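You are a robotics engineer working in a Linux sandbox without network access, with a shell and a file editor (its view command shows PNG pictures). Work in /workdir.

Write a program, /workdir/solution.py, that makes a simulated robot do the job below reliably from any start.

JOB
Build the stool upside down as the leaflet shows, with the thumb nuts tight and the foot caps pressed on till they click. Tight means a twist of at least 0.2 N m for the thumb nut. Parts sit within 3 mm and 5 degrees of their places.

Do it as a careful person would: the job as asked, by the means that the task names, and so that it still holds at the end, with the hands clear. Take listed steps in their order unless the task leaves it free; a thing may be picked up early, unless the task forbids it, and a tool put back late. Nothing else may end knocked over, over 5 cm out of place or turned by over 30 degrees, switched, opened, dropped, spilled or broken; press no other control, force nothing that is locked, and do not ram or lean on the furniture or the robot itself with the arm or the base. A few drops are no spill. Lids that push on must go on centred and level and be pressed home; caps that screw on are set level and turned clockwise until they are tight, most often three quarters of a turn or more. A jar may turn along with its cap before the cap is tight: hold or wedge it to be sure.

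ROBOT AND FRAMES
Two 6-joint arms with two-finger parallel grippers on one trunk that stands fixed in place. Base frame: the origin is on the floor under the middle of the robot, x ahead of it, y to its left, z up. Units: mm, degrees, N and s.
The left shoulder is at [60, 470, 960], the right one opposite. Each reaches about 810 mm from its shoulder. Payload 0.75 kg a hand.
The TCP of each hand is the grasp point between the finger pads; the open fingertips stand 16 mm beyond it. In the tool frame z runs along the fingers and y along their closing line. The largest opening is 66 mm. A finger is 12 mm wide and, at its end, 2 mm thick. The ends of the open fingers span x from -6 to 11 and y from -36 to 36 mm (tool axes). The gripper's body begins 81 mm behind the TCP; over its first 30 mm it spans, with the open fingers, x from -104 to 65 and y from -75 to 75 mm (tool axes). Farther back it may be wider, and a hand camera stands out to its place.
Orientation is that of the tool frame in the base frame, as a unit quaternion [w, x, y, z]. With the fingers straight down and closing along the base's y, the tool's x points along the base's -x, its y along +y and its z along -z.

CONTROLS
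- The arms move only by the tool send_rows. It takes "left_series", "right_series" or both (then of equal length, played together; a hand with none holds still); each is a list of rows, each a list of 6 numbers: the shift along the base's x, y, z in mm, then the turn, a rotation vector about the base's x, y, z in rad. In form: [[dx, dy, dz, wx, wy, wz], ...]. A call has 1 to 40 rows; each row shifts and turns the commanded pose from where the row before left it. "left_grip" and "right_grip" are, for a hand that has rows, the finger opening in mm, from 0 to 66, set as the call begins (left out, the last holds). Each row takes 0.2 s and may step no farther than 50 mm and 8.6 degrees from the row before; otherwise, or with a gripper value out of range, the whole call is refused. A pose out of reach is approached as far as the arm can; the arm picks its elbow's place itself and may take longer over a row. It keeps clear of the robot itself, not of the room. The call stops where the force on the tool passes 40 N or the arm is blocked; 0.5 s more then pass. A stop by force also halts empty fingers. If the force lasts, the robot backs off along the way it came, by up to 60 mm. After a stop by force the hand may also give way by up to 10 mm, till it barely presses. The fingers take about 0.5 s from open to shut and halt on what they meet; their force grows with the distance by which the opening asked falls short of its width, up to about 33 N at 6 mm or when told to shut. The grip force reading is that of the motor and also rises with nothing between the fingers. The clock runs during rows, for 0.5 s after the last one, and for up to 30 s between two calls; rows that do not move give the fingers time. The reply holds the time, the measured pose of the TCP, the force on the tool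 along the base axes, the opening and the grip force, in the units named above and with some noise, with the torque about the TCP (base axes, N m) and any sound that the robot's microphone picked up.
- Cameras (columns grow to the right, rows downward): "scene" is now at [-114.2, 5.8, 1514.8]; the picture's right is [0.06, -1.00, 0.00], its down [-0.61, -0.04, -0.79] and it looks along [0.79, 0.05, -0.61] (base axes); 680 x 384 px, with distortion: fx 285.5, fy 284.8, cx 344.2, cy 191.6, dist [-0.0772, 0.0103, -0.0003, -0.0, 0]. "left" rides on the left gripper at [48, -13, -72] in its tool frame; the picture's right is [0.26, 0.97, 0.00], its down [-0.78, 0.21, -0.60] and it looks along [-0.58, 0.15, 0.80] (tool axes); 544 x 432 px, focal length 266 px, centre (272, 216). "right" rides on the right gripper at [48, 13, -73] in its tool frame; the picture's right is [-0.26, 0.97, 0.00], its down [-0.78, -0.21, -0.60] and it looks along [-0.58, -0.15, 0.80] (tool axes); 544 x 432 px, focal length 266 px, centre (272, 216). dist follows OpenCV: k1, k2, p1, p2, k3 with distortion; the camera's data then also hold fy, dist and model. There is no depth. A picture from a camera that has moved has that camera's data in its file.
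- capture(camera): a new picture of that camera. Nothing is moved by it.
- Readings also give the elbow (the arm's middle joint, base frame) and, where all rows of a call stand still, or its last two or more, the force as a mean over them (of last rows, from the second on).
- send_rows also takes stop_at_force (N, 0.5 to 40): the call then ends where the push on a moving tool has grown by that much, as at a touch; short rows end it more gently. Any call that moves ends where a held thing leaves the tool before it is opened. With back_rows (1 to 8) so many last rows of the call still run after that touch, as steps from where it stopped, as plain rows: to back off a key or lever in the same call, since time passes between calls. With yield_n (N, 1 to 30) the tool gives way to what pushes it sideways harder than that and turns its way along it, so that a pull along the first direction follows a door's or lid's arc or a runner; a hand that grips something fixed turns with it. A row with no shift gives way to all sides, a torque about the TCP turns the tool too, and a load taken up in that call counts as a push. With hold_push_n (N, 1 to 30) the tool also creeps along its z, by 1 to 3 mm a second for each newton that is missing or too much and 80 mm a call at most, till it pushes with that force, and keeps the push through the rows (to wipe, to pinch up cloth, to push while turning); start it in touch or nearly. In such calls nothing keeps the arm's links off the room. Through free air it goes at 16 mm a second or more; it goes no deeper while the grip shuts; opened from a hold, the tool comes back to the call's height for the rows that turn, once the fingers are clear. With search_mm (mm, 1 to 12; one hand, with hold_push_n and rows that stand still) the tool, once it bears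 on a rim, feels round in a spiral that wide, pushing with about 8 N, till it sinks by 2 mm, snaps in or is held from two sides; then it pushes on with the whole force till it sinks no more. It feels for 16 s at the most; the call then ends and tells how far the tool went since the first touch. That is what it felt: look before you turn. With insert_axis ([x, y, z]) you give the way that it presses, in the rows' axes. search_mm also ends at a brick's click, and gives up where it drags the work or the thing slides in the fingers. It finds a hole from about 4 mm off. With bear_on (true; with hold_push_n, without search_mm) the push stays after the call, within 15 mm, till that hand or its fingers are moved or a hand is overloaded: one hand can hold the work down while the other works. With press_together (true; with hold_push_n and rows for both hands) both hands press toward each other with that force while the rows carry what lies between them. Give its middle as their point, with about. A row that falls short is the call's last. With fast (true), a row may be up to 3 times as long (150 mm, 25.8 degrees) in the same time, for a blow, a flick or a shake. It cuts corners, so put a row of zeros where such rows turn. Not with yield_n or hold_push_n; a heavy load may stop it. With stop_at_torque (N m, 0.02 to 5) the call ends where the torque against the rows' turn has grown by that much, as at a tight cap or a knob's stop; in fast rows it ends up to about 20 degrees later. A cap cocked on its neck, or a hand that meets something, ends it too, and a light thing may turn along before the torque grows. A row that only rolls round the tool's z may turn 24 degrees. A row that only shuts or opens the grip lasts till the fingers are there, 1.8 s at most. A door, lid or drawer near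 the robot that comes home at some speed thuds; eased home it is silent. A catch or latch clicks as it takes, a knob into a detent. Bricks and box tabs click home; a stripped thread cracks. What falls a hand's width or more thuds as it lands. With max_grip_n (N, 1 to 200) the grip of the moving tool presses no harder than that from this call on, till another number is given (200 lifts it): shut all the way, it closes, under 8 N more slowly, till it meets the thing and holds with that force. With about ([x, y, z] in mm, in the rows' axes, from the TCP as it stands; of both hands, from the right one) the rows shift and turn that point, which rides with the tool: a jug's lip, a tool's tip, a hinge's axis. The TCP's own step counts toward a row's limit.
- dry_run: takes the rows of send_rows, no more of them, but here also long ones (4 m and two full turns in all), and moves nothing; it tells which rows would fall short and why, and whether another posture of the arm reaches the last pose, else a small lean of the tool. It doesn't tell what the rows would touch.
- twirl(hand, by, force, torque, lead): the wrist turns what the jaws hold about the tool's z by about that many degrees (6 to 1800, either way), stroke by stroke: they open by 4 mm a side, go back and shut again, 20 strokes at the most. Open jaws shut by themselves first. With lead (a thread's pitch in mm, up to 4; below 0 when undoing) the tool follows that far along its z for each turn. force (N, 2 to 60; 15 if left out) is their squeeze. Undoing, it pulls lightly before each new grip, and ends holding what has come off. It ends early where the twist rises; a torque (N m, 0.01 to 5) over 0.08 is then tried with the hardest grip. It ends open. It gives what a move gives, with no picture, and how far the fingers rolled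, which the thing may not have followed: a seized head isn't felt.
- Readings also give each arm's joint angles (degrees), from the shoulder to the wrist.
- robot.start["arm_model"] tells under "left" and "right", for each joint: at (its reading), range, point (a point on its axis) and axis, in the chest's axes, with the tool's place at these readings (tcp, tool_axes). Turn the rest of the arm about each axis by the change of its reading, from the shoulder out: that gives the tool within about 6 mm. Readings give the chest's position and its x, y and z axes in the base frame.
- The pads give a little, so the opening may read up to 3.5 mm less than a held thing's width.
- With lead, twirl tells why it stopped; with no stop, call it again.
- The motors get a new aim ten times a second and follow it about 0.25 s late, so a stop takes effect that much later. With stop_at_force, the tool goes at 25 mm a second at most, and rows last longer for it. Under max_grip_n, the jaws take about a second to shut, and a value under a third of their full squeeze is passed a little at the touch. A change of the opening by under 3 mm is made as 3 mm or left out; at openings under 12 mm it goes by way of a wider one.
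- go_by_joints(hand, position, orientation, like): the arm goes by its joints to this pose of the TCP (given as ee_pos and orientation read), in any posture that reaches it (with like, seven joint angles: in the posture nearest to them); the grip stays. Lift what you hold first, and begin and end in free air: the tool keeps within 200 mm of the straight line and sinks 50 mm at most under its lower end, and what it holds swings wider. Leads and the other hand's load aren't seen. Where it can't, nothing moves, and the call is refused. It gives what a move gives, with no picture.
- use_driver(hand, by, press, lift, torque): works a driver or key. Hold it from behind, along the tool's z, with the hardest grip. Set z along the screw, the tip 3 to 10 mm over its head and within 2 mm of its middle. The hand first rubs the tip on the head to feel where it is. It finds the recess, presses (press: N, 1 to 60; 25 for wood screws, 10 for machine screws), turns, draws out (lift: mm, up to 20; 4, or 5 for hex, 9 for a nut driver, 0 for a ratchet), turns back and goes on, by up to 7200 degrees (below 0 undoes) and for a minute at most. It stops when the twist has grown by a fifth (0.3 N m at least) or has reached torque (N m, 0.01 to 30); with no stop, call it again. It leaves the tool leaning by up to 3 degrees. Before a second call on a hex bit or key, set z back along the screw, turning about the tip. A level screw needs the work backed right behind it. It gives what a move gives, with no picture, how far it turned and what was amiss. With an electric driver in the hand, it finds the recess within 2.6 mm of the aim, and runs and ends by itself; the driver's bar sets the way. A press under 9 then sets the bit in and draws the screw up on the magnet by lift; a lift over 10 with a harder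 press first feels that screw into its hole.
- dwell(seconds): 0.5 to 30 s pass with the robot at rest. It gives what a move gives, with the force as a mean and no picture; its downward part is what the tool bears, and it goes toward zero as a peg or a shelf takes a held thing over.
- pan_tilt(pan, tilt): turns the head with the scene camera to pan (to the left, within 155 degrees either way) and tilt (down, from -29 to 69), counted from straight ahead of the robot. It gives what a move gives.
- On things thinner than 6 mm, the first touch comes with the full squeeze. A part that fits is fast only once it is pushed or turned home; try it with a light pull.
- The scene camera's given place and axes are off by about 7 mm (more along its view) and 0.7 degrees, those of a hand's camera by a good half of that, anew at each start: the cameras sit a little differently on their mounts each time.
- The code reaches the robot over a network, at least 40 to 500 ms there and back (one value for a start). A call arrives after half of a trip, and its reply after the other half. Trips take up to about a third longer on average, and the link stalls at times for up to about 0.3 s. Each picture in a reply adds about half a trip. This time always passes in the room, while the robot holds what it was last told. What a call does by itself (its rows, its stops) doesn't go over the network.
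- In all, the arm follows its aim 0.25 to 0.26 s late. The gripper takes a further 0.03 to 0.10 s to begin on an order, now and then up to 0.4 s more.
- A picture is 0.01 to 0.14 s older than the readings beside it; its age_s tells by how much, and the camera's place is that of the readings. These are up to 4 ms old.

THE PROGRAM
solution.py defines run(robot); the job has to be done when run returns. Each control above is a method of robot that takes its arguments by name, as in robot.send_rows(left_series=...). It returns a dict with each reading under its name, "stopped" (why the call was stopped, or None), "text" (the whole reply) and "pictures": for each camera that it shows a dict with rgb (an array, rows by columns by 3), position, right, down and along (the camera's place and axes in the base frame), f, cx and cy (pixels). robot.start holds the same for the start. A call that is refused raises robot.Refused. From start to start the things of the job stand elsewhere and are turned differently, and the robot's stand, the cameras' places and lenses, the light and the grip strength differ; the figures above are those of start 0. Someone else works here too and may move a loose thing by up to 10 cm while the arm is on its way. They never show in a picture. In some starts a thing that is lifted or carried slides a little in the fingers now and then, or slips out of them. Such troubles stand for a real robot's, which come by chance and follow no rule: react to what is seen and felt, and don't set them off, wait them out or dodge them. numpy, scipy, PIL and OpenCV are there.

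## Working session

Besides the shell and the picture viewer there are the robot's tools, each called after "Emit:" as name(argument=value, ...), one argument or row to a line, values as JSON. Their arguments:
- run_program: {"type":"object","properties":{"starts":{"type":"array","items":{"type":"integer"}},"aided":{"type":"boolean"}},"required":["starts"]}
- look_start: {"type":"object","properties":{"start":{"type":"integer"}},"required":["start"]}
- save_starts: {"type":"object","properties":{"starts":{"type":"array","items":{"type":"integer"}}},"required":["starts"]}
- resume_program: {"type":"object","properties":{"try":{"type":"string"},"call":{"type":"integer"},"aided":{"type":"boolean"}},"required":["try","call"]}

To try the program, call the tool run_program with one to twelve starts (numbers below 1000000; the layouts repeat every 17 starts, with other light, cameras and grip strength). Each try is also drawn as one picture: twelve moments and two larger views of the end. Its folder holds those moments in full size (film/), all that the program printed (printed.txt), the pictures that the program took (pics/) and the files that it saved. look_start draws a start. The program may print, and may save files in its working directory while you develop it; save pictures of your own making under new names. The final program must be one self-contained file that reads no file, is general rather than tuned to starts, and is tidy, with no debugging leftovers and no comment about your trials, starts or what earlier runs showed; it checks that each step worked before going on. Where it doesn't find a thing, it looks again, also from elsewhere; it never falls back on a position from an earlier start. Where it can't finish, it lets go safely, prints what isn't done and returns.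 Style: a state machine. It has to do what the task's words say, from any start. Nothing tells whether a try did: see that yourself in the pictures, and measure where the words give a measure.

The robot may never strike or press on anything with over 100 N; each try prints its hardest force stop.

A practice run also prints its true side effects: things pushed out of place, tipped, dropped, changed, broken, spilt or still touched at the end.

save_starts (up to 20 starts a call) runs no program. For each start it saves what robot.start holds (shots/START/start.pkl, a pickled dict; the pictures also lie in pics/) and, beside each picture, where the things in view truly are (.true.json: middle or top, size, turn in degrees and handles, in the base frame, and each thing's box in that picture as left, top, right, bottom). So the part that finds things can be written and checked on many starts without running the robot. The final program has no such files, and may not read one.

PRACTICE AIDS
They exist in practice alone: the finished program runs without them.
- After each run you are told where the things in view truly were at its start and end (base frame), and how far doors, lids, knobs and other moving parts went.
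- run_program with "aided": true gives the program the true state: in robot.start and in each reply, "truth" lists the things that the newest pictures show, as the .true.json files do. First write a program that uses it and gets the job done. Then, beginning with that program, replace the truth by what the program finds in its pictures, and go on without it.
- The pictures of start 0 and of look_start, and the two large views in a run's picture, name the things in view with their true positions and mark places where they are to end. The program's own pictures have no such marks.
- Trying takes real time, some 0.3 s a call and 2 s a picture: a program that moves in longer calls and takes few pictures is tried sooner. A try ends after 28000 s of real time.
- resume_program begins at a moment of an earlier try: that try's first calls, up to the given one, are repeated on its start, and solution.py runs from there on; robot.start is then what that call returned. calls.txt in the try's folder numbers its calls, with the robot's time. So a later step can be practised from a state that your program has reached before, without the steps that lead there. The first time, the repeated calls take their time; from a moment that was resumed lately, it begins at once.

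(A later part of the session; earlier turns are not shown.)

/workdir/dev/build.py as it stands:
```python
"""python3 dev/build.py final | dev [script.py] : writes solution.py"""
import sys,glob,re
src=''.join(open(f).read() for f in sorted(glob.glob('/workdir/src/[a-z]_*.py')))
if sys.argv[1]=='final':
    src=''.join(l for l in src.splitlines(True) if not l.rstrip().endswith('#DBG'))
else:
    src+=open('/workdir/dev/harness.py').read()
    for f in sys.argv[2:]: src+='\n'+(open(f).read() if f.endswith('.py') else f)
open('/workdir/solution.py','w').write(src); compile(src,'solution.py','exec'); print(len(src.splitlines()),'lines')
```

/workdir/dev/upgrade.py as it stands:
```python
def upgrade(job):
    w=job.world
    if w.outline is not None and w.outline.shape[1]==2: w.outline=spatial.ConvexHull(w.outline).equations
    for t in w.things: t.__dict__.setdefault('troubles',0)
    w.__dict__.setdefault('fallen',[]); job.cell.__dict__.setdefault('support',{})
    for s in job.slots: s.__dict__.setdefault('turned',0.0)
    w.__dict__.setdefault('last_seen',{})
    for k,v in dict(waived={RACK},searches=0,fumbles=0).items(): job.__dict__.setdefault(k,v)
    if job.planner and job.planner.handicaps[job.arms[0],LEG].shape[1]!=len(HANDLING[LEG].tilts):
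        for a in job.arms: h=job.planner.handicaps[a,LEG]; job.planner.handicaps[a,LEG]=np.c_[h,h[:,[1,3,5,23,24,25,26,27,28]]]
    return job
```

Emit:
resume_program(
  try="036_start250",
  call=555,
  aided=true,
)

```text
start 250: the program ran to its end; ended at 910 s after 59 calls; force stops 0; side effects: none; picture: runs/044_start250/film.png
truly, at the start (base frame, mm): stool seat middle [457.0, -22.0, 761.0], turned -176.0 degrees; tie strap middle [367.0, 287.0, 756.0], turned -73.0 degrees; tie strap middle [419.0, 303.0, 756.0], turned -73.0 degrees; gold stool leg middle [605.0, 429.0, 829.0], turned 39.0 degrees; washer middle [368.0, -268.0, 759.0], turned -77.0 degrees; gold stool leg middle [603.0, 229.0, 829.0], turned 27.0 degrees; washer middle [379.0, -317.0, 759.0], turned -77.0 degrees; gold stool leg middle [508.0, -273.0, 829.0], turned -11.0 degrees; washer middle [390.0, -366.0, 759.0], turned -77.0 degrees; gold stool leg middle [714.0, -404.0, 829.0], turned -57.0 degrees; washer middle [401.0, -414.0, 759.0], turned -77.0 degrees; thumb nut middle [678.0, -294.0, 748.0], turned 78.0 degrees; foot cap middle [320.0, 476.0, 752.0], turned -167.0 degrees; thumb nut middle [262.0, -135.0, 748.0], turned 38.0 degrees; foot cap middle [276.0, 281.0, 752.0], turned -118.0 degrees; thumb nut middle [337.0, -476.0, 748.0], turned 10.0 degrees
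truly, at the end (base frame, mm): stool seat middle [457.0, -22.0, 761.0], turned -176.0 degrees; tie strap middle [463.0, -92.0, 767.0], turned -176.0 degrees; tie strap middle [452.0, 47.0, 767.0], turned -176.0 degrees; gold stool leg middle [367.0, 56.0, 851.0], turned -86.0 degrees; washer middle [522.0, 53.0, 771.0], turned -17.0 degrees; gold stool leg middle [536.0, 68.0, 851.0], turned -176.0 degrees; washer middle [383.0, 43.0, 771.0], turned -119.0 degrees; gold stool leg middle [378.0, -113.0, 851.0], turned 4.0 degrees; gold stool leg middle [547.0, -102.0, 851.0], turned 93.0 degrees; washer middle [532.0, -88.0, 771.0], turned 89.0 degrees; thumb nut middle [678.0, -294.0, 748.0], turned 78.0 degrees; foot cap middle [320.0, 476.0, 752.0], turned -167.0 degrees; thumb nut middle [262.0, -135.0, 748.0], turned 38.0 degrees; foot cap middle [276.0, 281.0, 752.0], turned -118.0 degrees; thumb nut middle [392.0, -97.0, 780.0], turned 46.0 degrees; foot cap middle [489.0, 197.0, 752.0], turned 29.0 degrees
The stool is built. The nuts bore 0.30, 0.00, 0.00, 0.00 N m.
```

```bash
cd /workdir; grep " X \|STROKE\|strokes\|UPSET\|heard" runs/043_*/dbg.txt | sed 's/miss \[[^]]*\]//' | cut -c1-190
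```

```text
grep: runs/043_*/dbg.txt: No such file or directory
```

```bash
cd /workdir; grep " X \|STROKE\|UPSET" runs/044_*/dbg.txt | sed 's/miss \[[^]]*\]//' | cut -c1-130; python3 dev/build.py final; cp solution.py /tmp/final_045.py; rm -rf /tmp/src_045; cp -r src /tmp/src_045
```

```text
 514  828.2 X undo nut 154.0 seat -176.0
 518  834.0 X undo nut -109.0 seat -176.0
 522  839.9 X undo nut -7.0 seat -176.0
 533  855.7 STROKE 0 turned 119 twist 0.00 width 25.4 height 0.8  T 0.05 off 0.9 sum 1860  nut -129.0 seat -176.0
 535  860.8 STROKE 1 turned 118 twist 0.00 width 25.1 height 0.5  T 0.04 off 0.8 sum 1979  nut 114.0 seat -176.0
 538  866.5 STROKE 2 turned 63 twist 1.00 width 24.7 height 0.2  T 0.03 off 0.6 sum 2097  nut 54.0 seat -176.0
 544  873.2 STROKE 3 turned 7 twist 1.00 width 25.0 height 0.4  T 0.05 off 0.7 sum 2160  nut 61.0 seat -176.0
 549  883.0 STROKE 4 turned 39 twist 0.00 width 25.2 height 1.0 firm T 0.21 off 0.4 sum 2166  nut 54.0 seat -176.0
 551  890.7 STROKE 5 turned 38 twist 0.00 width 25.0 height 0.9 firm T 0.36 off 0.4 sum 2205  nut 47.0 seat -176.0
 557  902.0 STROKE 6 turned 39 twist 0.00 width 25.1 height 0.8 firm T 0.29 off 0.9 sum 2243  nut 46.0 seat -176.0
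 560  905.9 X end 0.29680380994570754
2965 lines
```

Emit:
run_program(
  starts=[272,273,274,276,277,279,282,283,284,285,286,287],
)

```text
start 272: the program ran to its end; ended at 2346 s after 1430 calls; force stops 0; side effects: none; picture: runs/045_start272/film.png
truly, at the start (base frame, mm): stool seat middle [608.0, 68.0, 761.0], turned 87.0 degrees; tie strap middle [506.0, 343.0, 756.0], turned -67.0 degrees; tie strap middle [556.0, 364.0, 756.0], turned -67.0 degrees; gold stool leg middle [711.0, 535.0, 829.0], turned -58.0 degrees; washer middle [478.0, -139.0, 759.0], turned -97.0 degrees; gold stool leg middle [774.0, 348.0, 829.0], turned -116.0 degrees; washer middle [471.0, -188.0, 759.0], turned -97.0 degrees; gold stool leg middle [702.0, -210.0, 829.0], turned -89.0 degrees; washer middle [465.0, -238.0, 759.0], turned -97.0 degrees; gold stool leg middle [556.0, -425.0, 829.0], turned 10.0 degrees; washer middle [459.0, -288.0, 759.0], turned -97.0 degrees; thumb nut middle [405.0, -148.0, 748.0], turned 112.0 degrees; foot cap middle [557.0, 498.0, 752.0], turned -13.0 degrees; thumb nut middle [711.0, -331.0, 748.0], turned -57.0 degrees; foot cap middle [407.0, 220.0, 752.0], turned 173.0 degrees; thumb nut middle [394.0, -389.0, 748.0], turned 20.0 degrees
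truly, at the end (base frame, mm): stool seat middle [429.0, 54.0, 761.0], turned 87.0 degrees; tie strap middle [359.0, 57.0, 767.0], turned -93.0 degrees; tie strap middle [499.0, 52.0, 767.0], turned -93.0 degrees; gold stool leg middle [348.0, 143.0, 851.0], turned -93.0 degrees; washer middle [362.0, 127.0, 771.0], turned -12.0 degrees; gold stool leg middle [518.0, 135.0, 851.0], turned 178.0 degrees; gold stool leg middle [509.0, -35.0, 851.0], turned 87.0 degrees; washer middle [495.0, -19.0, 771.0], turned 110.0 degrees; gold stool leg middle [340.0, -26.0, 851.0], turned -3.0 degrees; washer middle [356.0, -12.0, 771.0], turned -12.0 degrees; thumb nut middle [355.0, -12.0, 780.0], turned 176.0 degrees; foot cap middle [559.0, 174.0, 934.0], turned -92.0 degrees; thumb nut middle [362.0, 127.0, 780.0], turned -50.0 degrees; foot cap middle [547.0, -77.0, 934.0], turned 178.0 degrees; thumb nut middle [495.0, -19.0, 780.0], turned 89.0 degrees; foot cap middle [310.0, 185.0, 934.0], turned 177.0 degrees
The stool is built. The nuts bore 0.23, 0.26, 0.31, 0.32 N m.

start 273: the program ran to its end; ended at 3813 s after 2004 calls; force stops 0; side effects: none; picture: runs/045_start273/film.png
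truly, at the start (base frame, mm): stool seat middle [430.0, 100.0, 761.0], turned -92.0 degrees; tie strap middle [400.0, 426.0, 756.0], turned -95.0 degrees; tie strap middle [454.0, 421.0, 756.0], turned -95.0 degrees; gold stool leg middle [566.0, 466.0, 829.0], turned 180.0 degrees; washer middle [392.0, -146.0, 759.0], turned -88.0 degrees; gold stool leg middle [553.0, 347.0, 829.0], turned -173.0 degrees; washer middle [394.0, -196.0, 759.0], turned -88.0 degrees; gold stool leg middle [597.0, -149.0, 829.0], turned 164.0 degrees; washer middle [395.0, -246.0, 759.0], turned -88.0 degrees; gold stool leg middle [571.0, -345.0, 829.0], turned -119.0 degrees; washer middle [396.0, -296.0, 759.0], turned -88.0 degrees; thumb nut middle [465.0, -172.0, 748.0], turned 127.0 degrees; foot cap middle [284.0, 501.0, 752.0], turned 104.0 degrees; thumb nut middle [275.0, -314.0, 748.0], turned -163.0 degrees; foot cap middle [513.0, 572.0, 752.0], turned -122.0 degrees; thumb nut middle [273.0, -149.0, 748.0], turned 141.0 degrees
truly, at the end (base frame, mm): stool seat middle [383.0, 50.0, 761.0], turned -89.0 degrees; tie strap middle [454.0, 51.0, 767.0], turned -89.0 degrees; tie strap middle [313.0, 49.0, 767.0], turned 91.0 degrees; gold stool leg middle [297.0, 133.0, 851.0], turned -89.0 degrees; washer middle [312.0, 119.0, 771.0], turned 18.0 degrees; gold stool leg middle [466.0, 138.0, 851.0], turned -178.0 degrees; gold stool leg middle [470.0, -33.0, 851.0], turned 92.0 degrees; washer middle [455.0, -18.0, 771.0], turned 15.0 degrees; gold stool leg middle [301.0, -37.0, 851.0], turned 2.0 degrees; washer middle [318.0, -9.0, 771.0], turned -72.0 degrees; thumb nut middle [452.0, 122.0, 780.0], turned 104.0 degrees; foot cap middle [262.0, -78.0,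 934.0], turned -88.0 degrees; thumb nut middle [312.0, 118.0, 780.0], turned 24.0 degrees; foot cap middle [505.0, 179.0, 934.0], turned 92.0 degrees; thumb nut middle [315.0, -22.0, 780.0], turned 42.0 degrees; foot cap middle [256.0, 172.0, 934.0], turned 1.0 degrees
The stool is built. The nuts bore 0.40, 0.27, 0.23, 0.24 N m.

start 274: the program ran to its end; ended at 1092 s after 584 calls; force stops 0; side effects: none; picture: runs/045_start274/film.png
truly, at the start (base frame, mm): stool seat middle [550.0, 50.0, 761.0], turned -90.0 degrees; tie strap middle [449.0, 361.0, 756.0], turned -94.0 degrees; tie strap middle [503.0, 357.0, 756.0], turned -94.0 degrees; gold stool leg middle [616.0, 389.0, 829.0], turned -12.0 degrees; washer middle [465.0, -163.0, 759.0], turned -76.0 degrees; gold stool leg middle [858.0, 382.0, 829.0], turned -16.0 degrees; washer middle [477.0, -211.0, 759.0], turned -76.0 degrees; gold stool leg middle [699.0, -192.0, 829.0], turned -38.0 degrees; washer middle [489.0, -260.0, 759.0], turned -76.0 degrees; gold stool leg middle [697.0, -372.0, 829.0], turned -175.0 degrees; washer middle [501.0, -308.0, 759.0], turned -76.0 degrees; thumb nut middle [388.0, -309.0, 748.0], turned 63.0 degrees; foot cap middle [472.0, 543.0, 752.0], turned -18.0 degrees; thumb nut middle [402.0, -408.0, 748.0], turned -42.0 degrees; foot cap middle [390.0, 284.0, 752.0], turned -146.0 degrees; thumb nut middle [511.0, -366.0, 748.0], turned 1.0 degrees
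truly, at the end (base frame, mm): stool seat middle [418.0, 17.0, 761.0], turned -89.0 degrees; tie strap middle [348.0, 16.0, 767.0], turned -89.0 degrees; tie strap middle [488.0, 18.0, 767.0], turned -89.0 degrees; gold stool leg middle [332.0, 100.0, 851.0], turned -89.0 degrees; washer middle [487.0, 88.0, 771.0], turned 54.0 degrees; gold stool leg middle [502.0, 104.0, 851.0], turned -179.0 degrees; washer middle [350.0, -53.0, 771.0], turned -164.0 degrees; gold stool leg middle [334.0, -69.0, 851.0], turned 1.0 degrees; gold stool leg middle [504.0, -66.0, 851.0], turned 91.0 degrees; washer middle [499.0, -309.0, 759.0], turned -75.0 degrees; thumb nut middle [388.0, -309.0, 748.0], turned 63.0 degrees; foot cap middle [472.0, 543.0, 752.0], turned -18.0 degrees; thumb nut middle [402.0, -408.0, 748.0], turned -42.0 degrees; foot cap middle [390.0, 284.0, 752.0], turned -146.0 degrees; thumb nut middle [511.0, -366.0, 748.0], turned 1.0 degrees; foot cap middle [384.0, 232.0, 752.0], turned 47.0 degrees
Not done: washer, nut, nut, nut, nut, cap, cap, cap, cap.

start 276: the program ran to its end; ended at 848 s after 473 calls; force stops 0; side effects: none; picture: runs/045_start276/film.png
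truly, at the start (base frame, mm): stool seat middle [499.0, -70.0, 761.0], turned -85.0 degrees; tie strap middle [344.0, 207.0, 756.0], turned -88.0 degrees; tie strap middle [398.0, 208.0, 756.0], turned -88.0 degrees; gold stool leg middle [592.0, 317.0, 829.0], turned -176.0 degrees; washer middle [460.0, -278.0, 759.0], turned -101.0 degrees; gold stool leg middle [577.0, 174.0, 829.0], turned 36.0 degrees; washer middle [450.0, -327.0, 759.0], turned -101.0 degrees; gold stool leg middle [735.0, -553.0, 829.0], turned 158.0 degrees; washer middle [440.0, -377.0, 759.0], turned -101.0 degrees; gold stool leg middle [708.0, -386.0, 829.0], turned -113.0 degrees; washer middle [431.0, -426.0, 759.0], turned -101.0 degrees; thumb nut middle [334.0, -571.0, 748.0], turned -130.0 degrees; foot cap middle [644.0, 420.0, 752.0], turned -130.0 degrees; thumb nut middle [331.0, -286.0, 748.0], turned -111.0 degrees; foot cap middle [728.0, 298.0, 752.0], turned 155.0 degrees; thumb nut middle [611.0, -471.0, 748.0], turned -152.0 degrees
truly, at the end (base frame, mm): stool seat middle [404.0, -47.0, 761.0], turned -94.0 degrees; tie strap middle [334.0, -42.0, 767.0], turned 86.0 degrees; tie strap middle [408.0, 13.0, 764.0], turned 86.0 degrees; gold stool leg middle [494.0, 33.0, 851.0], turned 177.0 degrees; washer middle [460.0, -278.0, 759.0], turned -101.0 degrees; gold stool leg middle [326.0, 44.0, 851.0], turned -94.0 degrees; washer middle [450.0, -327.0, 759.0], turned -101.0 degrees; gold stool leg middle [483.0, -138.0, 851.0], turned 85.0 degrees; washer middle [440.0, -377.0, 759.0], turned -101.0 degrees; gold stool leg middle [314.0, -126.0, 851.0], turned -4.0 degrees; washer middle [431.0, -426.0, 759.0], turned -101.0 degrees; thumb nut middle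 [334.0, -571.0, 748.0], turned -130.0 degrees; foot cap middle [644.0, 420.0, 752.0], turned -130.0 degrees; thumb nut middle [331.0, -286.0, 748.0], turned -111.0 degrees; foot cap middle [728.0, 298.0, 752.0], turned 155.0 degrees; thumb nut middle [611.0, -471.0, 748.0], turned -152.0 degrees
Not done: strap, washer, washer, washer, washer, nut, nut, nut, nut, cap, cap, cap, cap.

start 277: the program ran to its end; ended at 4074 s after 1600 calls; force stops 0; side effects: none; picture: runs/045_start277/film.png
truly, at the start (base frame, mm): stool seat middle [450.0, 100.0, 761.0], turned -90.0 degrees; tie strap middle [401.0, 431.0, 756.0], turned -79.0 degrees; tie strap middle [453.0, 442.0, 756.0], turned -79.0 degrees; gold stool leg middle [574.0, 531.0, 829.0], turned -111.0 degrees; washer middle [323.0, -159.0, 759.0], turned -84.0 degrees; gold stool leg middle [564.0, 378.0, 829.0], turned -163.0 degrees; washer middle [329.0, -209.0, 759.0], turned -84.0 degrees; gold stool leg middle [528.0, -135.0, 829.0], turned -93.0 degrees; washer middle [335.0, -259.0, 759.0], turned -84.0 degrees; gold stool leg middle [749.0, -244.0, 829.0], turned -86.0 degrees; washer middle [340.0, -308.0, 759.0], turned -84.0 degrees; thumb nut middle [265.0, 37.0, 748.0], turned -70.0 degrees; foot cap middle [336.0, 305.0, 752.0], turned -85.0 degrees; thumb nut middle [269.0, -225.0, 748.0], turned 72.0 degrees; foot cap middle [424.0, 281.0, 752.0], turned 54.0 degrees; thumb nut middle [484.0, -297.0, 748.0], turned 64.0 degrees
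truly, at the end (base frame, mm): stool seat middle [412.0, 60.0, 761.0], turned -90.0 degrees; tie strap middle [342.0, 59.0, 767.0], turned -90.0 degrees; tie strap middle [482.0, 60.0, 767.0], turned -90.0 degrees; gold stool leg middle [326.0, 144.0, 851.0], turned -90.0 degrees; washer middle [342.0, 130.0, 771.0], turned -86.0 degrees; gold stool leg middle [496.0, 145.0, 851.0], turned -180.0 degrees; washer middle [482.0, 130.0, 771.0], turned -84.0 degrees; gold stool leg middle [498.0, -24.0, 851.0], turned 90.0 degrees; washer middle [342.0, -10.0, 771.0], turned -83.0 degrees; gold stool leg middle [326.0, -25.0, 851.0], turned -1.0 degrees; washer middle [482.0, -10.0, 771.0], turned 65.0 degrees; thumb nut middle [481.0, 130.0, 780.0], turned -103.0 degrees; foot cap middle [336.0, 305.0, 752.0], turned -85.0 degrees; thumb nut middle [269.0, -225.0, 748.0], turned 72.0 degrees; foot cap middle [424.0, 281.0, 752.0], turned 54.0 degrees; thumb nut middle [482.0, -10.0, 780.0], turned 165.0 degrees
Not done: nut, cap, cap, cap, cap.

start 279: the program ran to its end; ended at 2548 s after 1307 calls; force stops 0; side effects: none; picture: runs/045_start279/film.png
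truly, at the start (base frame, mm): stool seat middle [461.0, 42.0, 761.0], turned -90.0 degrees; tie strap middle [382.0, 339.0, 756.0], turned -101.0 degrees; tie strap middle [435.0, 329.0, 756.0], turned -101.0 degrees; gold stool leg middle [596.0, 309.0, 829.0], turned -16.0 degrees; washer middle [409.0, -175.0, 759.0], turned -101.0 degrees; gold stool leg middle [686.0, 479.0, 829.0], turned 23.0 degrees; washer middle [400.0, -224.0, 759.0], turned -101.0 degrees; gold stool leg middle [692.0, -245.0, 829.0], turned -40.0 degrees; washer middle [391.0, -273.0, 759.0], turned -101.0 degrees; gold stool leg middle [514.0, -251.0, 829.0], turned 28.0 degrees; washer middle [381.0, -323.0, 759.0], turned -101.0 degrees; thumb nut middle [297.0, -295.0, 748.0], turned 44.0 degrees; foot cap middle [278.0, 97.0, 752.0], turned 86.0 degrees; thumb nut middle [271.0, 4.0, 748.0], turned 173.0 degrees; foot cap middle [511.0, 479.0, 752.0], turned 156.0 degrees; thumb nut middle [297.0, -152.0, 748.0], turned -165.0 degrees
truly, at the end (base frame, mm): stool seat middle [434.0, 28.0, 761.0], turned -93.0 degrees; tie strap middle [365.0, 31.0, 767.0], turned 87.0 degrees; tie strap middle [503.0, 25.0, 767.0], turned -93.0 degrees; gold stool leg middle [353.0, 116.0, 851.0], turned -93.0 degrees; washer middle [508.0, 95.0, 771.0], turned -55.0 degrees; gold stool leg middle [522.0, 109.0, 851.0], turned 178.0 degrees; washer middle [367.0, 101.0, 771.0], turned -32.0 degrees; gold stool leg middle [514.0, -61.0, 851.0], turned 87.0 degrees; washer middle [500.0, -44.0, 771.0], turned 165.0 degrees; gold stool leg middle [345.0, -52.0, 851.0], turned -3.0 degrees; thumb nut middle [367.0, 102.0, 780.0], turned -69.0 degrees; foot cap middle [552.0, -103.0, 934.0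], turned 87.0 degrees; thumb nut middle [361.0, -38.0, 780.0], turned 135.0 degrees; foot cap middle [564.0, 148.0, 934.0], turned 87.0 degrees; thumb nut middle [507.0, 95.0, 780.0], turned 134.0 degrees; foot cap middle [303.0, -90.0, 934.0], turned 88.0 degrees
The stool is built. The nuts bore 0.23, 0.23, 0.23, 0.30 N m.

start 282: the program ran to its end; ended at 2244 s after 1296 calls; force stops 0; side effects: none; picture: runs/045_start282/film.png
truly, at the start (base frame, mm): stool seat middle [501.0, 29.0, 761.0], turned -173.0 degrees; tie strap middle [413.0, 318.0, 756.0], turned -120.0 degrees; tie strap middle [460.0, 291.0, 756.0], turned -120.0 degrees; gold stool leg middle [539.0, 497.0, 829.0], turned -1.0 degrees; washer middle [358.0, -221.0, 759.0], turned -96.0 degrees; gold stool leg middle [739.0, 359.0, 829.0], turned -10.0 degrees; washer middle [353.0, -271.0, 759.0], turned -96.0 degrees; gold stool leg middle [510.0, -275.0, 829.0], turned 60.0 degrees; washer middle [348.0, -321.0, 759.0], turned -96.0 degrees; gold stool leg middle [713.0, -404.0, 829.0], turned -98.0 degrees; washer middle [343.0, -370.0, 759.0], turned -96.0 degrees; thumb nut middle [274.0, -240.0, 748.0], turned -93.0 degrees; foot cap middle [651.0, 254.0, 752.0], turned 26.0 degrees; thumb nut middle [276.0, 15.0, 748.0], turned 154.0 degrees; foot cap middle [278.0, 388.0, 752.0], turned -21.0 degrees; thumb nut middle [434.0, -406.0, 748.0], turned -56.0 degrees
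truly, at the end (base frame, mm): stool seat middle [464.0, -8.0, 761.0], turned -175.0 degrees; tie strap middle [459.0, 61.0, 767.0], turned -175.0 degrees; tie strap middle [471.0, -77.0, 767.0], turned -175.0 degrees; gold stool leg middle [373.0, 70.0, 851.0], turned -85.0 degrees; gold stool leg middle [542.0, 84.0, 851.0], turned -175.0 degrees; gold stool leg middle [387.0, -99.0, 851.0], turned 5.0 degrees; washer middle [389.0, 56.0, 771.0], turned -179.0 degrees; gold stool leg middle [556.0, -86.0, 851.0], turned 95.0 degrees; thumb nut middle [389.0, 56.0, 780.0], turned 128.0 degrees; foot cap middle [578.0, 127.0, 934.0], turned 4.0 degrees; thumb nut middle [528.0, 68.0, 780.0], turned -81.0 degrees; foot cap middle [350.0, -142.0, 934.0], turned -85.0 degrees; thumb nut middle [540.0, -72.0, 780.0], turned -147.0 degrees; foot cap middle [330.0, 106.0, 934.0], turned 94.0 degrees; thumb nut middle [400.0, -83.0, 780.0], turned -41.0 degrees; foot cap middle [599.0, -122.0, 934.0], turned 5.0 degrees
The stool is built. The nuts bore 0.27, 0.24, 0.23, 0.23 N m.

start 283: the program ran to its end; ended at 2018 s after 1204 calls; force stops 0; side effects: none; picture: runs/045_start283/film.png
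truly, at the start (base frame, mm): stool seat middle [504.0, -69.0, 761.0], turned 177.0 degrees; tie strap middle [489.0, 239.0, 756.0], turned -90.0 degrees; tie strap middle [543.0, 240.0, 756.0], turned -90.0 degrees; gold stool leg middle [717.0, 350.0, 829.0], turned 70.0 degrees; washer middle [474.0, -276.0, 759.0], turned -83.0 degrees; gold stool leg middle [647.0, 196.0, 829.0], turned 8.0 degrees; gold stool leg middle [689.0, -558.0, 829.0], turned -131.0 degrees; gold stool leg middle [684.0, -422.0, 829.0], turned -94.0 degrees; thumb nut middle [404.0, -469.0, 748.0], turned -85.0 degrees; foot cap middle [520.0, 394.0, 752.0], turned -64.0 degrees; thumb nut middle [421.0, -348.0, 748.0], turned -165.0 degrees; foot cap middle [463.0, 124.0, 752.0], turned -142.0 degrees; thumb nut middle [506.0, -506.0, 748.0], turned 73.0 degrees; foot cap middle [422.0, 282.0, 752.0], turned -153.0 degrees; thumb nut middle [580.0, -270.0, 748.0], turned -126.0 degrees; foot cap middle [399.0, 183.0, 752.0], turned -65.0 degrees
truly, at the end (base frame, mm): stool seat middle [419.0, -8.0, 761.0], turned 176.0 degrees; tie strap middle [414.0, -78.0, 767.0], turned 176.0 degrees; tie strap middle [424.0, 61.0, 767.0], turned -4.0 degrees; gold stool leg middle [510.0, 69.0, 851.0], turned 176.0 degrees; gold stool leg middle [341.0, 83.0, 851.0], turned -94.0 degrees; gold stool leg middle [328.0, -86.0, 851.0], turned -4.0 degrees; washer middle [355.0, 67.0, 771.0], turned -93.0 degrees; gold stool leg middle [498.0, -99.0, 851.0], turned 85.0 degrees; thumb nut middle [344.0, -72.0, 780.0], turned -16.0 degrees; foot cap middle [553.0, 106.0, 934.0], turned -5.0 degrees; thumb nut middle [355.0, 67.0, 780.0], turned -88.0 degrees; foot cap middle [285.0, -123.0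, 934.0], turned -4.0 degrees; thumb nut middle [483.0, -83.0, 780.0], turned -81.0 degrees; foot cap middle [304.0, 125.0, 934.0], turned -94.0 degrees; thumb nut middle [494.0, 56.0, 780.0], turned -132.0 degrees; foot cap middle [534.0, -142.0, 934.0], turned 86.0 degrees
The stool is built. The nuts bore 0.24, 0.38, 0.23, 0.35 N m.

start 284: the program ran to its end; ended at 923 s after 606 calls; force stops 0; side effects: none; picture: runs/045_start284/film.png
truly, at the start (base frame, mm): stool seat middle [457.0, -22.0, 761.0], turned -176.0 degrees; tie strap middle [367.0, 287.0, 756.0], turned -73.0 degrees; tie strap middle [419.0, 303.0, 756.0], turned -73.0 degrees; gold stool leg middle [605.0, 429.0, 829.0], turned 39.0 degrees; washer middle [368.0, -268.0, 759.0], turned -77.0 degrees; gold stool leg middle [603.0, 230.0, 829.0], turned 27.0 degrees; washer middle [379.0, -317.0, 759.0], turned -77.0 degrees; gold stool leg middle [509.0, -272.0, 829.0], turned -11.0 degrees; washer middle [390.0, -366.0, 759.0], turned -77.0 degrees; gold stool leg middle [715.0, -403.0, 829.0], turned -57.0 degrees; washer middle [401.0, -414.0, 759.0], turned -77.0 degrees; thumb nut middle [678.0, -293.0, 748.0], turned 78.0 degrees; foot cap middle [319.0, 476.0, 752.0], turned -167.0 degrees; thumb nut middle [262.0, -135.0, 748.0], turned 38.0 degrees; foot cap middle [276.0, 282.0, 752.0], turned -118.0 degrees; thumb nut middle [337.0, -475.0, 748.0], turned 11.0 degrees
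truly, at the end (base frame, mm): stool seat middle [458.0, -22.0, 761.0], turned -176.0 degrees; tie strap middle [452.0, 47.0, 767.0], turned -176.0 degrees; tie strap middle [459.0, -88.0, 764.0], turned -86.0 degrees; gold stool leg middle [367.0, 56.0, 851.0], turned -86.0 degrees; washer middle [368.0, -268.0, 759.0], turned -77.0 degrees; gold stool leg middle [536.0, 68.0, 851.0], turned -176.0 degrees; gold stool leg middle [379.0, -114.0, 851.0], turned 4.0 degrees; washer middle [390.0, -366.0, 759.0], turned -77.0 degrees; gold stool leg middle [548.0, -102.0, 851.0], turned 94.0 degrees; washer middle [401.0, -414.0, 759.0], turned -77.0 degrees; thumb nut middle [678.0, -293.0, 748.0], turned 78.0 degrees; foot cap middle [319.0, 476.0, 752.0], turned -167.0 degrees; thumb nut middle [262.0, -135.0, 748.0], turned 38.0 degrees; foot cap middle [276.0, 282.0, 752.0], turned -118.0 degrees; thumb nut middle [337.0, -475.0, 748.0], turned 11.0 degrees; foot cap middle [489.0, 198.0, 752.0], turned 29.0 degrees
Not done: strap, washer, washer, washer, washer, nut, nut, nut, nut, cap, cap, cap, cap.

start 285: the program ran to its end; ended at 2041 s after 1248 calls; force stops 0; side effects: none; picture: runs/045_start285/film.png
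truly, at the start (base frame, mm): stool seat middle [500.0, -50.0, 761.0], turned -90.0 degrees; tie strap middle [417.0, 246.0, 756.0], turned -87.0 degrees; tie strap middle [471.0, 249.0, 756.0], turned -87.0 degrees; gold stool leg middle [436.0, 407.0, 829.0], turned 169.0 degrees; washer middle [387.0, -255.0, 759.0], turned -79.0 degrees; gold stool leg middle [670.0, 170.0, 829.0], turned -83.0 degrees; washer middle [397.0, -304.0, 759.0], turned -79.0 degrees; gold stool leg middle [562.0, -277.0, 829.0], turned 166.0 degrees; washer middle [406.0, -353.0, 759.0], turned -79.0 degrees; gold stool leg middle [723.0, -368.0, 829.0], turned 28.0 degrees; washer middle [416.0, -402.0, 759.0], turned -79.0 degrees; thumb nut middle [317.0, -431.0, 748.0], turned -77.0 degrees; foot cap middle [326.0, 353.0, 752.0], turned -116.0 degrees; thumb nut middle [524.0, -450.0, 748.0], turned 169.0 degrees; foot cap middle [360.0, 167.0, 752.0], turned -93.0 degrees; thumb nut middle [471.0, -486.0, 748.0], turned 7.0 degrees
truly, at the end (base frame, mm): stool seat middle [418.0, -39.0, 761.0], turned -88.0 degrees; tie strap middle [349.0, -41.0, 767.0], turned -88.0 degrees; tie strap middle [489.0, -37.0, 767.0], turned 92.0 degrees; gold stool leg middle [331.0, 42.0, 851.0], turned -88.0 degrees; gold stool leg middle [501.0, 49.0, 851.0], turned -178.0 degrees; washer middle [350.0, -111.0, 771.0], turned -80.0 degrees; gold stool leg middle [506.0, -121.0, 851.0], turned 92.0 degrees; gold stool leg middle [337.0, -127.0, 851.0], turned 2.0 degrees; thumb nut middle [346.0, 29.0, 780.0], turned 175.0 degrees; foot cap middle [289.0, 81.0, 934.0], turned 2.0 degrees; thumb nut middle [491.0, -107.0, 778.0], turned 4.0 degrees; foot cap middle [298.0, -168.0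, 934.0], turned -178.0 degrees; thumb nut middle [351.0, -111.0, 780.0], turned -19.0 degrees; foot cap middle [540.0, 90.0, 934.0], turned -88.0 degrees; thumb nut middle [486.0, 33.0, 780.0], turned -176.0 degrees; foot cap middle [547.0, -160.0, 934.0], turned -178.0 degrees
The stool is built. The nuts bore 0.23, 0.29, 0.26, 0.27 N m.

start 286: the program ran to its end; ended at 1856 s after 1156 calls; force stops 0; side effects: none; picture: runs/045_start286/film.png
truly, at the start (base frame, mm): stool seat middle [528.0, -59.0, 761.0], turned -83.0 degrees; tie strap middle [484.0, 282.0, 756.0], turned -97.0 degrees; tie strap middle [538.0, 275.0, 756.0], turned -97.0 degrees; gold stool leg middle [649.0, 330.0, 829.0], turned -12.0 degrees; washer middle [414.0, -277.0, 759.0], turned -88.0 degrees; gold stool leg middle [639.0, 179.0, 829.0], turned -172.0 degrees; gold stool leg middle [818.0, -390.0, 829.0], turned -107.0 degrees; gold stool leg middle [615.0, -488.0, 829.0], turned -172.0 degrees; thumb nut middle [689.0, -271.0, 748.0], turned 56.0 degrees; foot cap middle [332.0, 255.0, 752.0], turned -105.0 degrees; thumb nut middle [484.0, -490.0, 748.0], turned 152.0 degrees; foot cap middle [425.0, 242.0, 752.0], turned -101.0 degrees; thumb nut middle [533.0, -343.0, 748.0], turned -46.0 degrees; foot cap middle [495.0, 410.0, 752.0], turned -99.0 degrees; thumb nut middle [338.0, -398.0, 748.0], turned 126.0 degrees; foot cap middle [430.0, 291.0, 752.0], turned -32.0 degrees
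truly, at the end (base frame, mm): stool seat middle [426.0, -29.0, 761.0], turned -94.0 degrees; tie strap middle [357.0, -26.0, 767.0], turned 86.0 degrees; tie strap middle [496.0, -35.0, 767.0], turned -94.0 degrees; gold stool leg middle [347.0, 61.0, 851.0], turned -94.0 degrees; gold stool leg middle [516.0, 49.0, 851.0], turned 177.0 degrees; washer middle [361.0, 45.0, 771.0], turned -94.0 degrees; gold stool leg middle [506.0, -120.0, 851.0], turned 86.0 degrees; gold stool leg middle [336.0, -108.0, 851.0], turned -4.0 degrees; thumb nut middle [501.0, 36.0, 780.0], turned 67.0 degrees; foot cap middle [543.0, -163.0, 934.0], turned -94.0 degrees; thumb nut middle [351.0, -94.0, 780.0], turned 118.0 degrees; foot cap middle [293.0, -145.0, 934.0], turned -94.0 degrees; thumb nut middle [491.0, -104.0, 780.0], turned 113.0 degrees; foot cap middle [559.0, 87.0, 934.0], turned -3.0 degrees; thumb nut middle [361.0, 45.0, 780.0], turned 44.0 degrees; foot cap middle [310.0, 103.0, 934.0], turned -94.0 degrees
The stool is built. The nuts bore 0.38, 0.26, 0.27, 0.23 N m.

start 287: the program ran to its end; ended at 2632 s after 1531 calls; force stops 0; side effects: none; picture: runs/045_start287/film.png
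truly, at the start (base frame, mm): stool seat middle [513.0, -53.0, 761.0], turned 1.0 degrees; tie strap middle [398.0, 214.0, 756.0], turned -80.0 degrees; tie strap middle [451.0, 223.0, 756.0], turned -80.0 degrees; gold stool leg middle [547.0, 436.0, 829.0], turned 68.0 degrees; washer middle [343.0, -260.0, 759.0], turned -77.0 degrees; gold stool leg middle [573.0, 188.0, 829.0], turned -56.0 degrees; washer middle [354.0, -309.0, 759.0], turned -77.0 degrees; gold stool leg middle [325.0, -606.0, 829.0], turned -134.0 degrees; washer middle [365.0, -358.0, 759.0], turned -77.0 degrees; gold stool leg middle [535.0, -475.0, 829.0], turned 118.0 degrees; washer middle [376.0, -407.0, 759.0], turned -77.0 degrees; thumb nut middle [372.0, -468.0, 748.0], turned 97.0 degrees; foot cap middle [355.0, 362.0, 752.0], turned 143.0 degrees; thumb nut middle [268.0, -156.0, 748.0], turned -175.0 degrees; foot cap middle [668.0, 293.0, 752.0], turned 139.0 degrees; thumb nut middle [420.0, -481.0, 748.0], turned 88.0 degrees
truly, at the end (base frame, mm): stool seat middle [395.0, -24.0, 761.0], turned 2.0 degrees; tie strap middle [398.0, -93.0, 767.0], turned -178.0 degrees; tie strap middle [393.0, 46.0, 767.0], turned -178.0 degrees; gold stool leg middle [307.0, 58.0, 851.0], turned -88.0 degrees; gold stool leg middle [478.0, 63.0, 851.0], turned -178.0 degrees; gold stool leg middle [313.0, -112.0, 851.0], turned 1.0 degrees; gold stool leg middle [482.0, -107.0, 851.0], turned 92.0 degrees; thumb nut middle [327.0, -96.0, 780.0], turned 43.0 degrees; foot cap middle [516.0, 105.0, 934.0], turned 92.0 degrees; thumb nut middle [323.0, 44.0, 780.0], turned 142.0 degrees; foot cap middle [274.0, -153.0, 934.0], turned 92.0 degrees; thumb nut middle [467.0, -92.0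, 780.0], turned 147.0 degrees; foot cap middle [266.0, 96.0, 934.0], turned 1.0 degrees; thumb nut middle [463.0, 48.0, 780.0], turned 149.0 degrees; foot cap middle [524.0, -145.0, 934.0], turned 92.0 degrees; washer board middle [360.0, -335.0, 751.0], turned -77.0 degrees
The stool is built. The nuts bore 0.23, 0.23, 0.23, 0.37 N m.
```

```bash
cd /workdir; python3 -m pyflakes solution.py 2>&1 | head -5; grep -n "#DBG" src/*.py | grep -v ":\s*dbg\(_look\)\?(" | cut -c1-170; ls runs/045_start276/ runs/045_start276/pics | head -20; tail -5 runs/045_start276/calls.txt; cat runs/045_start276/printed.txt | head
```

```text
python3.13: No module named pyflakes
src/f_find.py:148:    size_up.all = sorted(found, key=lambda option: -option[0])  #DBG
src/j_cell.py:195:        before = arm.place, arm.held and arm.held.pose  #DBG
src/l_job.py:99:            save_state(self, self.state.name)  #DBG
src/l_job.py:369:            lean = (arm.place.inv * goal(0)).lean  #DBG
src/l_job.py:506:        save_views(self, thing, pictures, point)  #DBG
src/l_job.py:660:    robot = Tap(robot)  #DBG
src/l_job.py:661:    if RESUME: return resume(robot)  #DBG
runs/045_start276/:
calls.txt
film
film.png
pics
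printed.txt
solution.py

runs/045_start276/pics:
000_left.json
000_left.png
000_right.json
000_right.png
000_scene.json
000_scene.png
007_scene.json
007_scene.png
010_left.json
010_left.png
012_left.json
469 837.2 s send_rows
470 837.4 s capture
471 840.9 s send_rows
472 841.1 s capture
473 847.7 s send_rows
Not done: strap, washer, washer, washer, washer, nut, nut, nut, nut, cap, cap, cap, cap.
```

View /workdir/runs/045_start276/film.png

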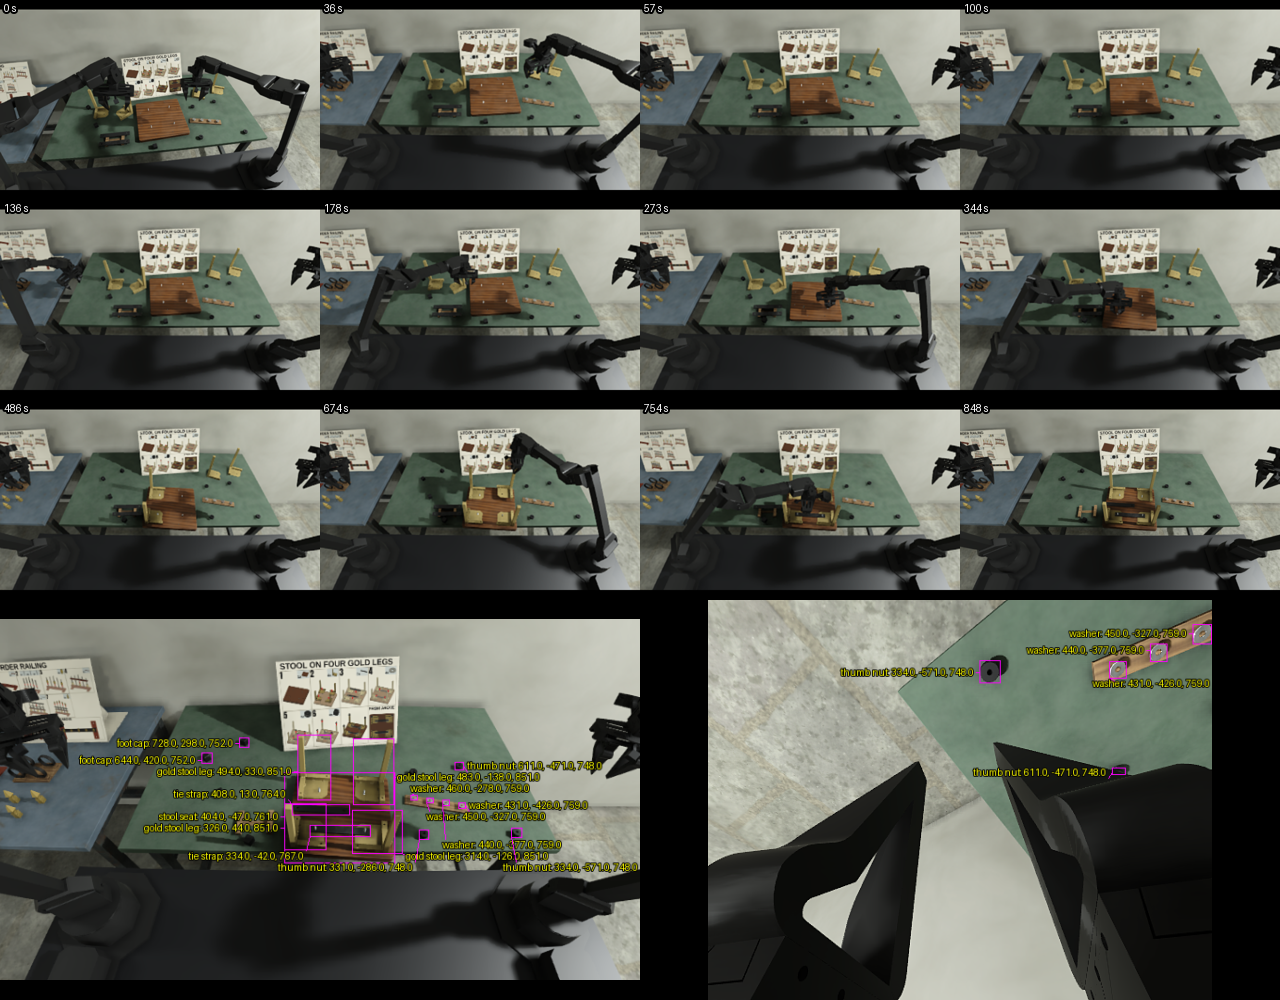

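```bash
cd /workdir && ls runs | tail -30 && wc -l src/*.py && cat dev/all.py && cat dev/build.py
```

```text
036_start252
036_start253
037_start250
038_start250
039_start250
040_start250
041_start250
042_start256
042_start257
042_start258
042_start260
042_start261
042_start263
042_start264
042_start266
042_start267
042_start271
044_start250
045_start272
045_start273
045_start274
045_start276
045_start277
045_start279
045_start282
045_start283
045_start284
045_start285
045_start286
045_start287
   220 src/a_geom.py
   122 src/b_pic.py
    81 src/c_fit.py
    81 src/d_kin.py
    78 src/e_parts.py
   147 src/f_belief.py
   226 src/f_find.py
   249 src/g_arm.py
   336 src/h_world.py
   169 src/i_room.py
   228 src/j_cell.py
   410 src/k_plan.py
   662 src/l_job.py
  3009 total
# common dev imports
__name__='lib'
for _m in ('inhand','views'):
    exec(open(f'/workdir/dev/{_m}.py').read().replace("exec(open('/workdir/dev/lib.py').read())","") if _m=='views' else open(f'/workdir/dev/{_m}.py').read())
"""python3 dev/build.py final | dev [script.py] : writes solution.py"""
import sys,glob,re
src=''.join(open(f).read() for f in sorted(glob.glob('/workdir/src/[a-z]_*.py')))
if sys.argv[1]=='final':
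    src=''.join(l for l in src.splitlines(True) if not l.rstrip().endswith('#DBG'))
else:
    src+=open('/workdir/dev/harness.py').read()
    for f in sys.argv[2:]: src+='\n'+(open(f).read() if f.endswith('.py') else f)
open('/workdir/solution.py','w').write(src); compile(src,'solution.py','exec'); print(len(src.splitlines()),'lines')
```

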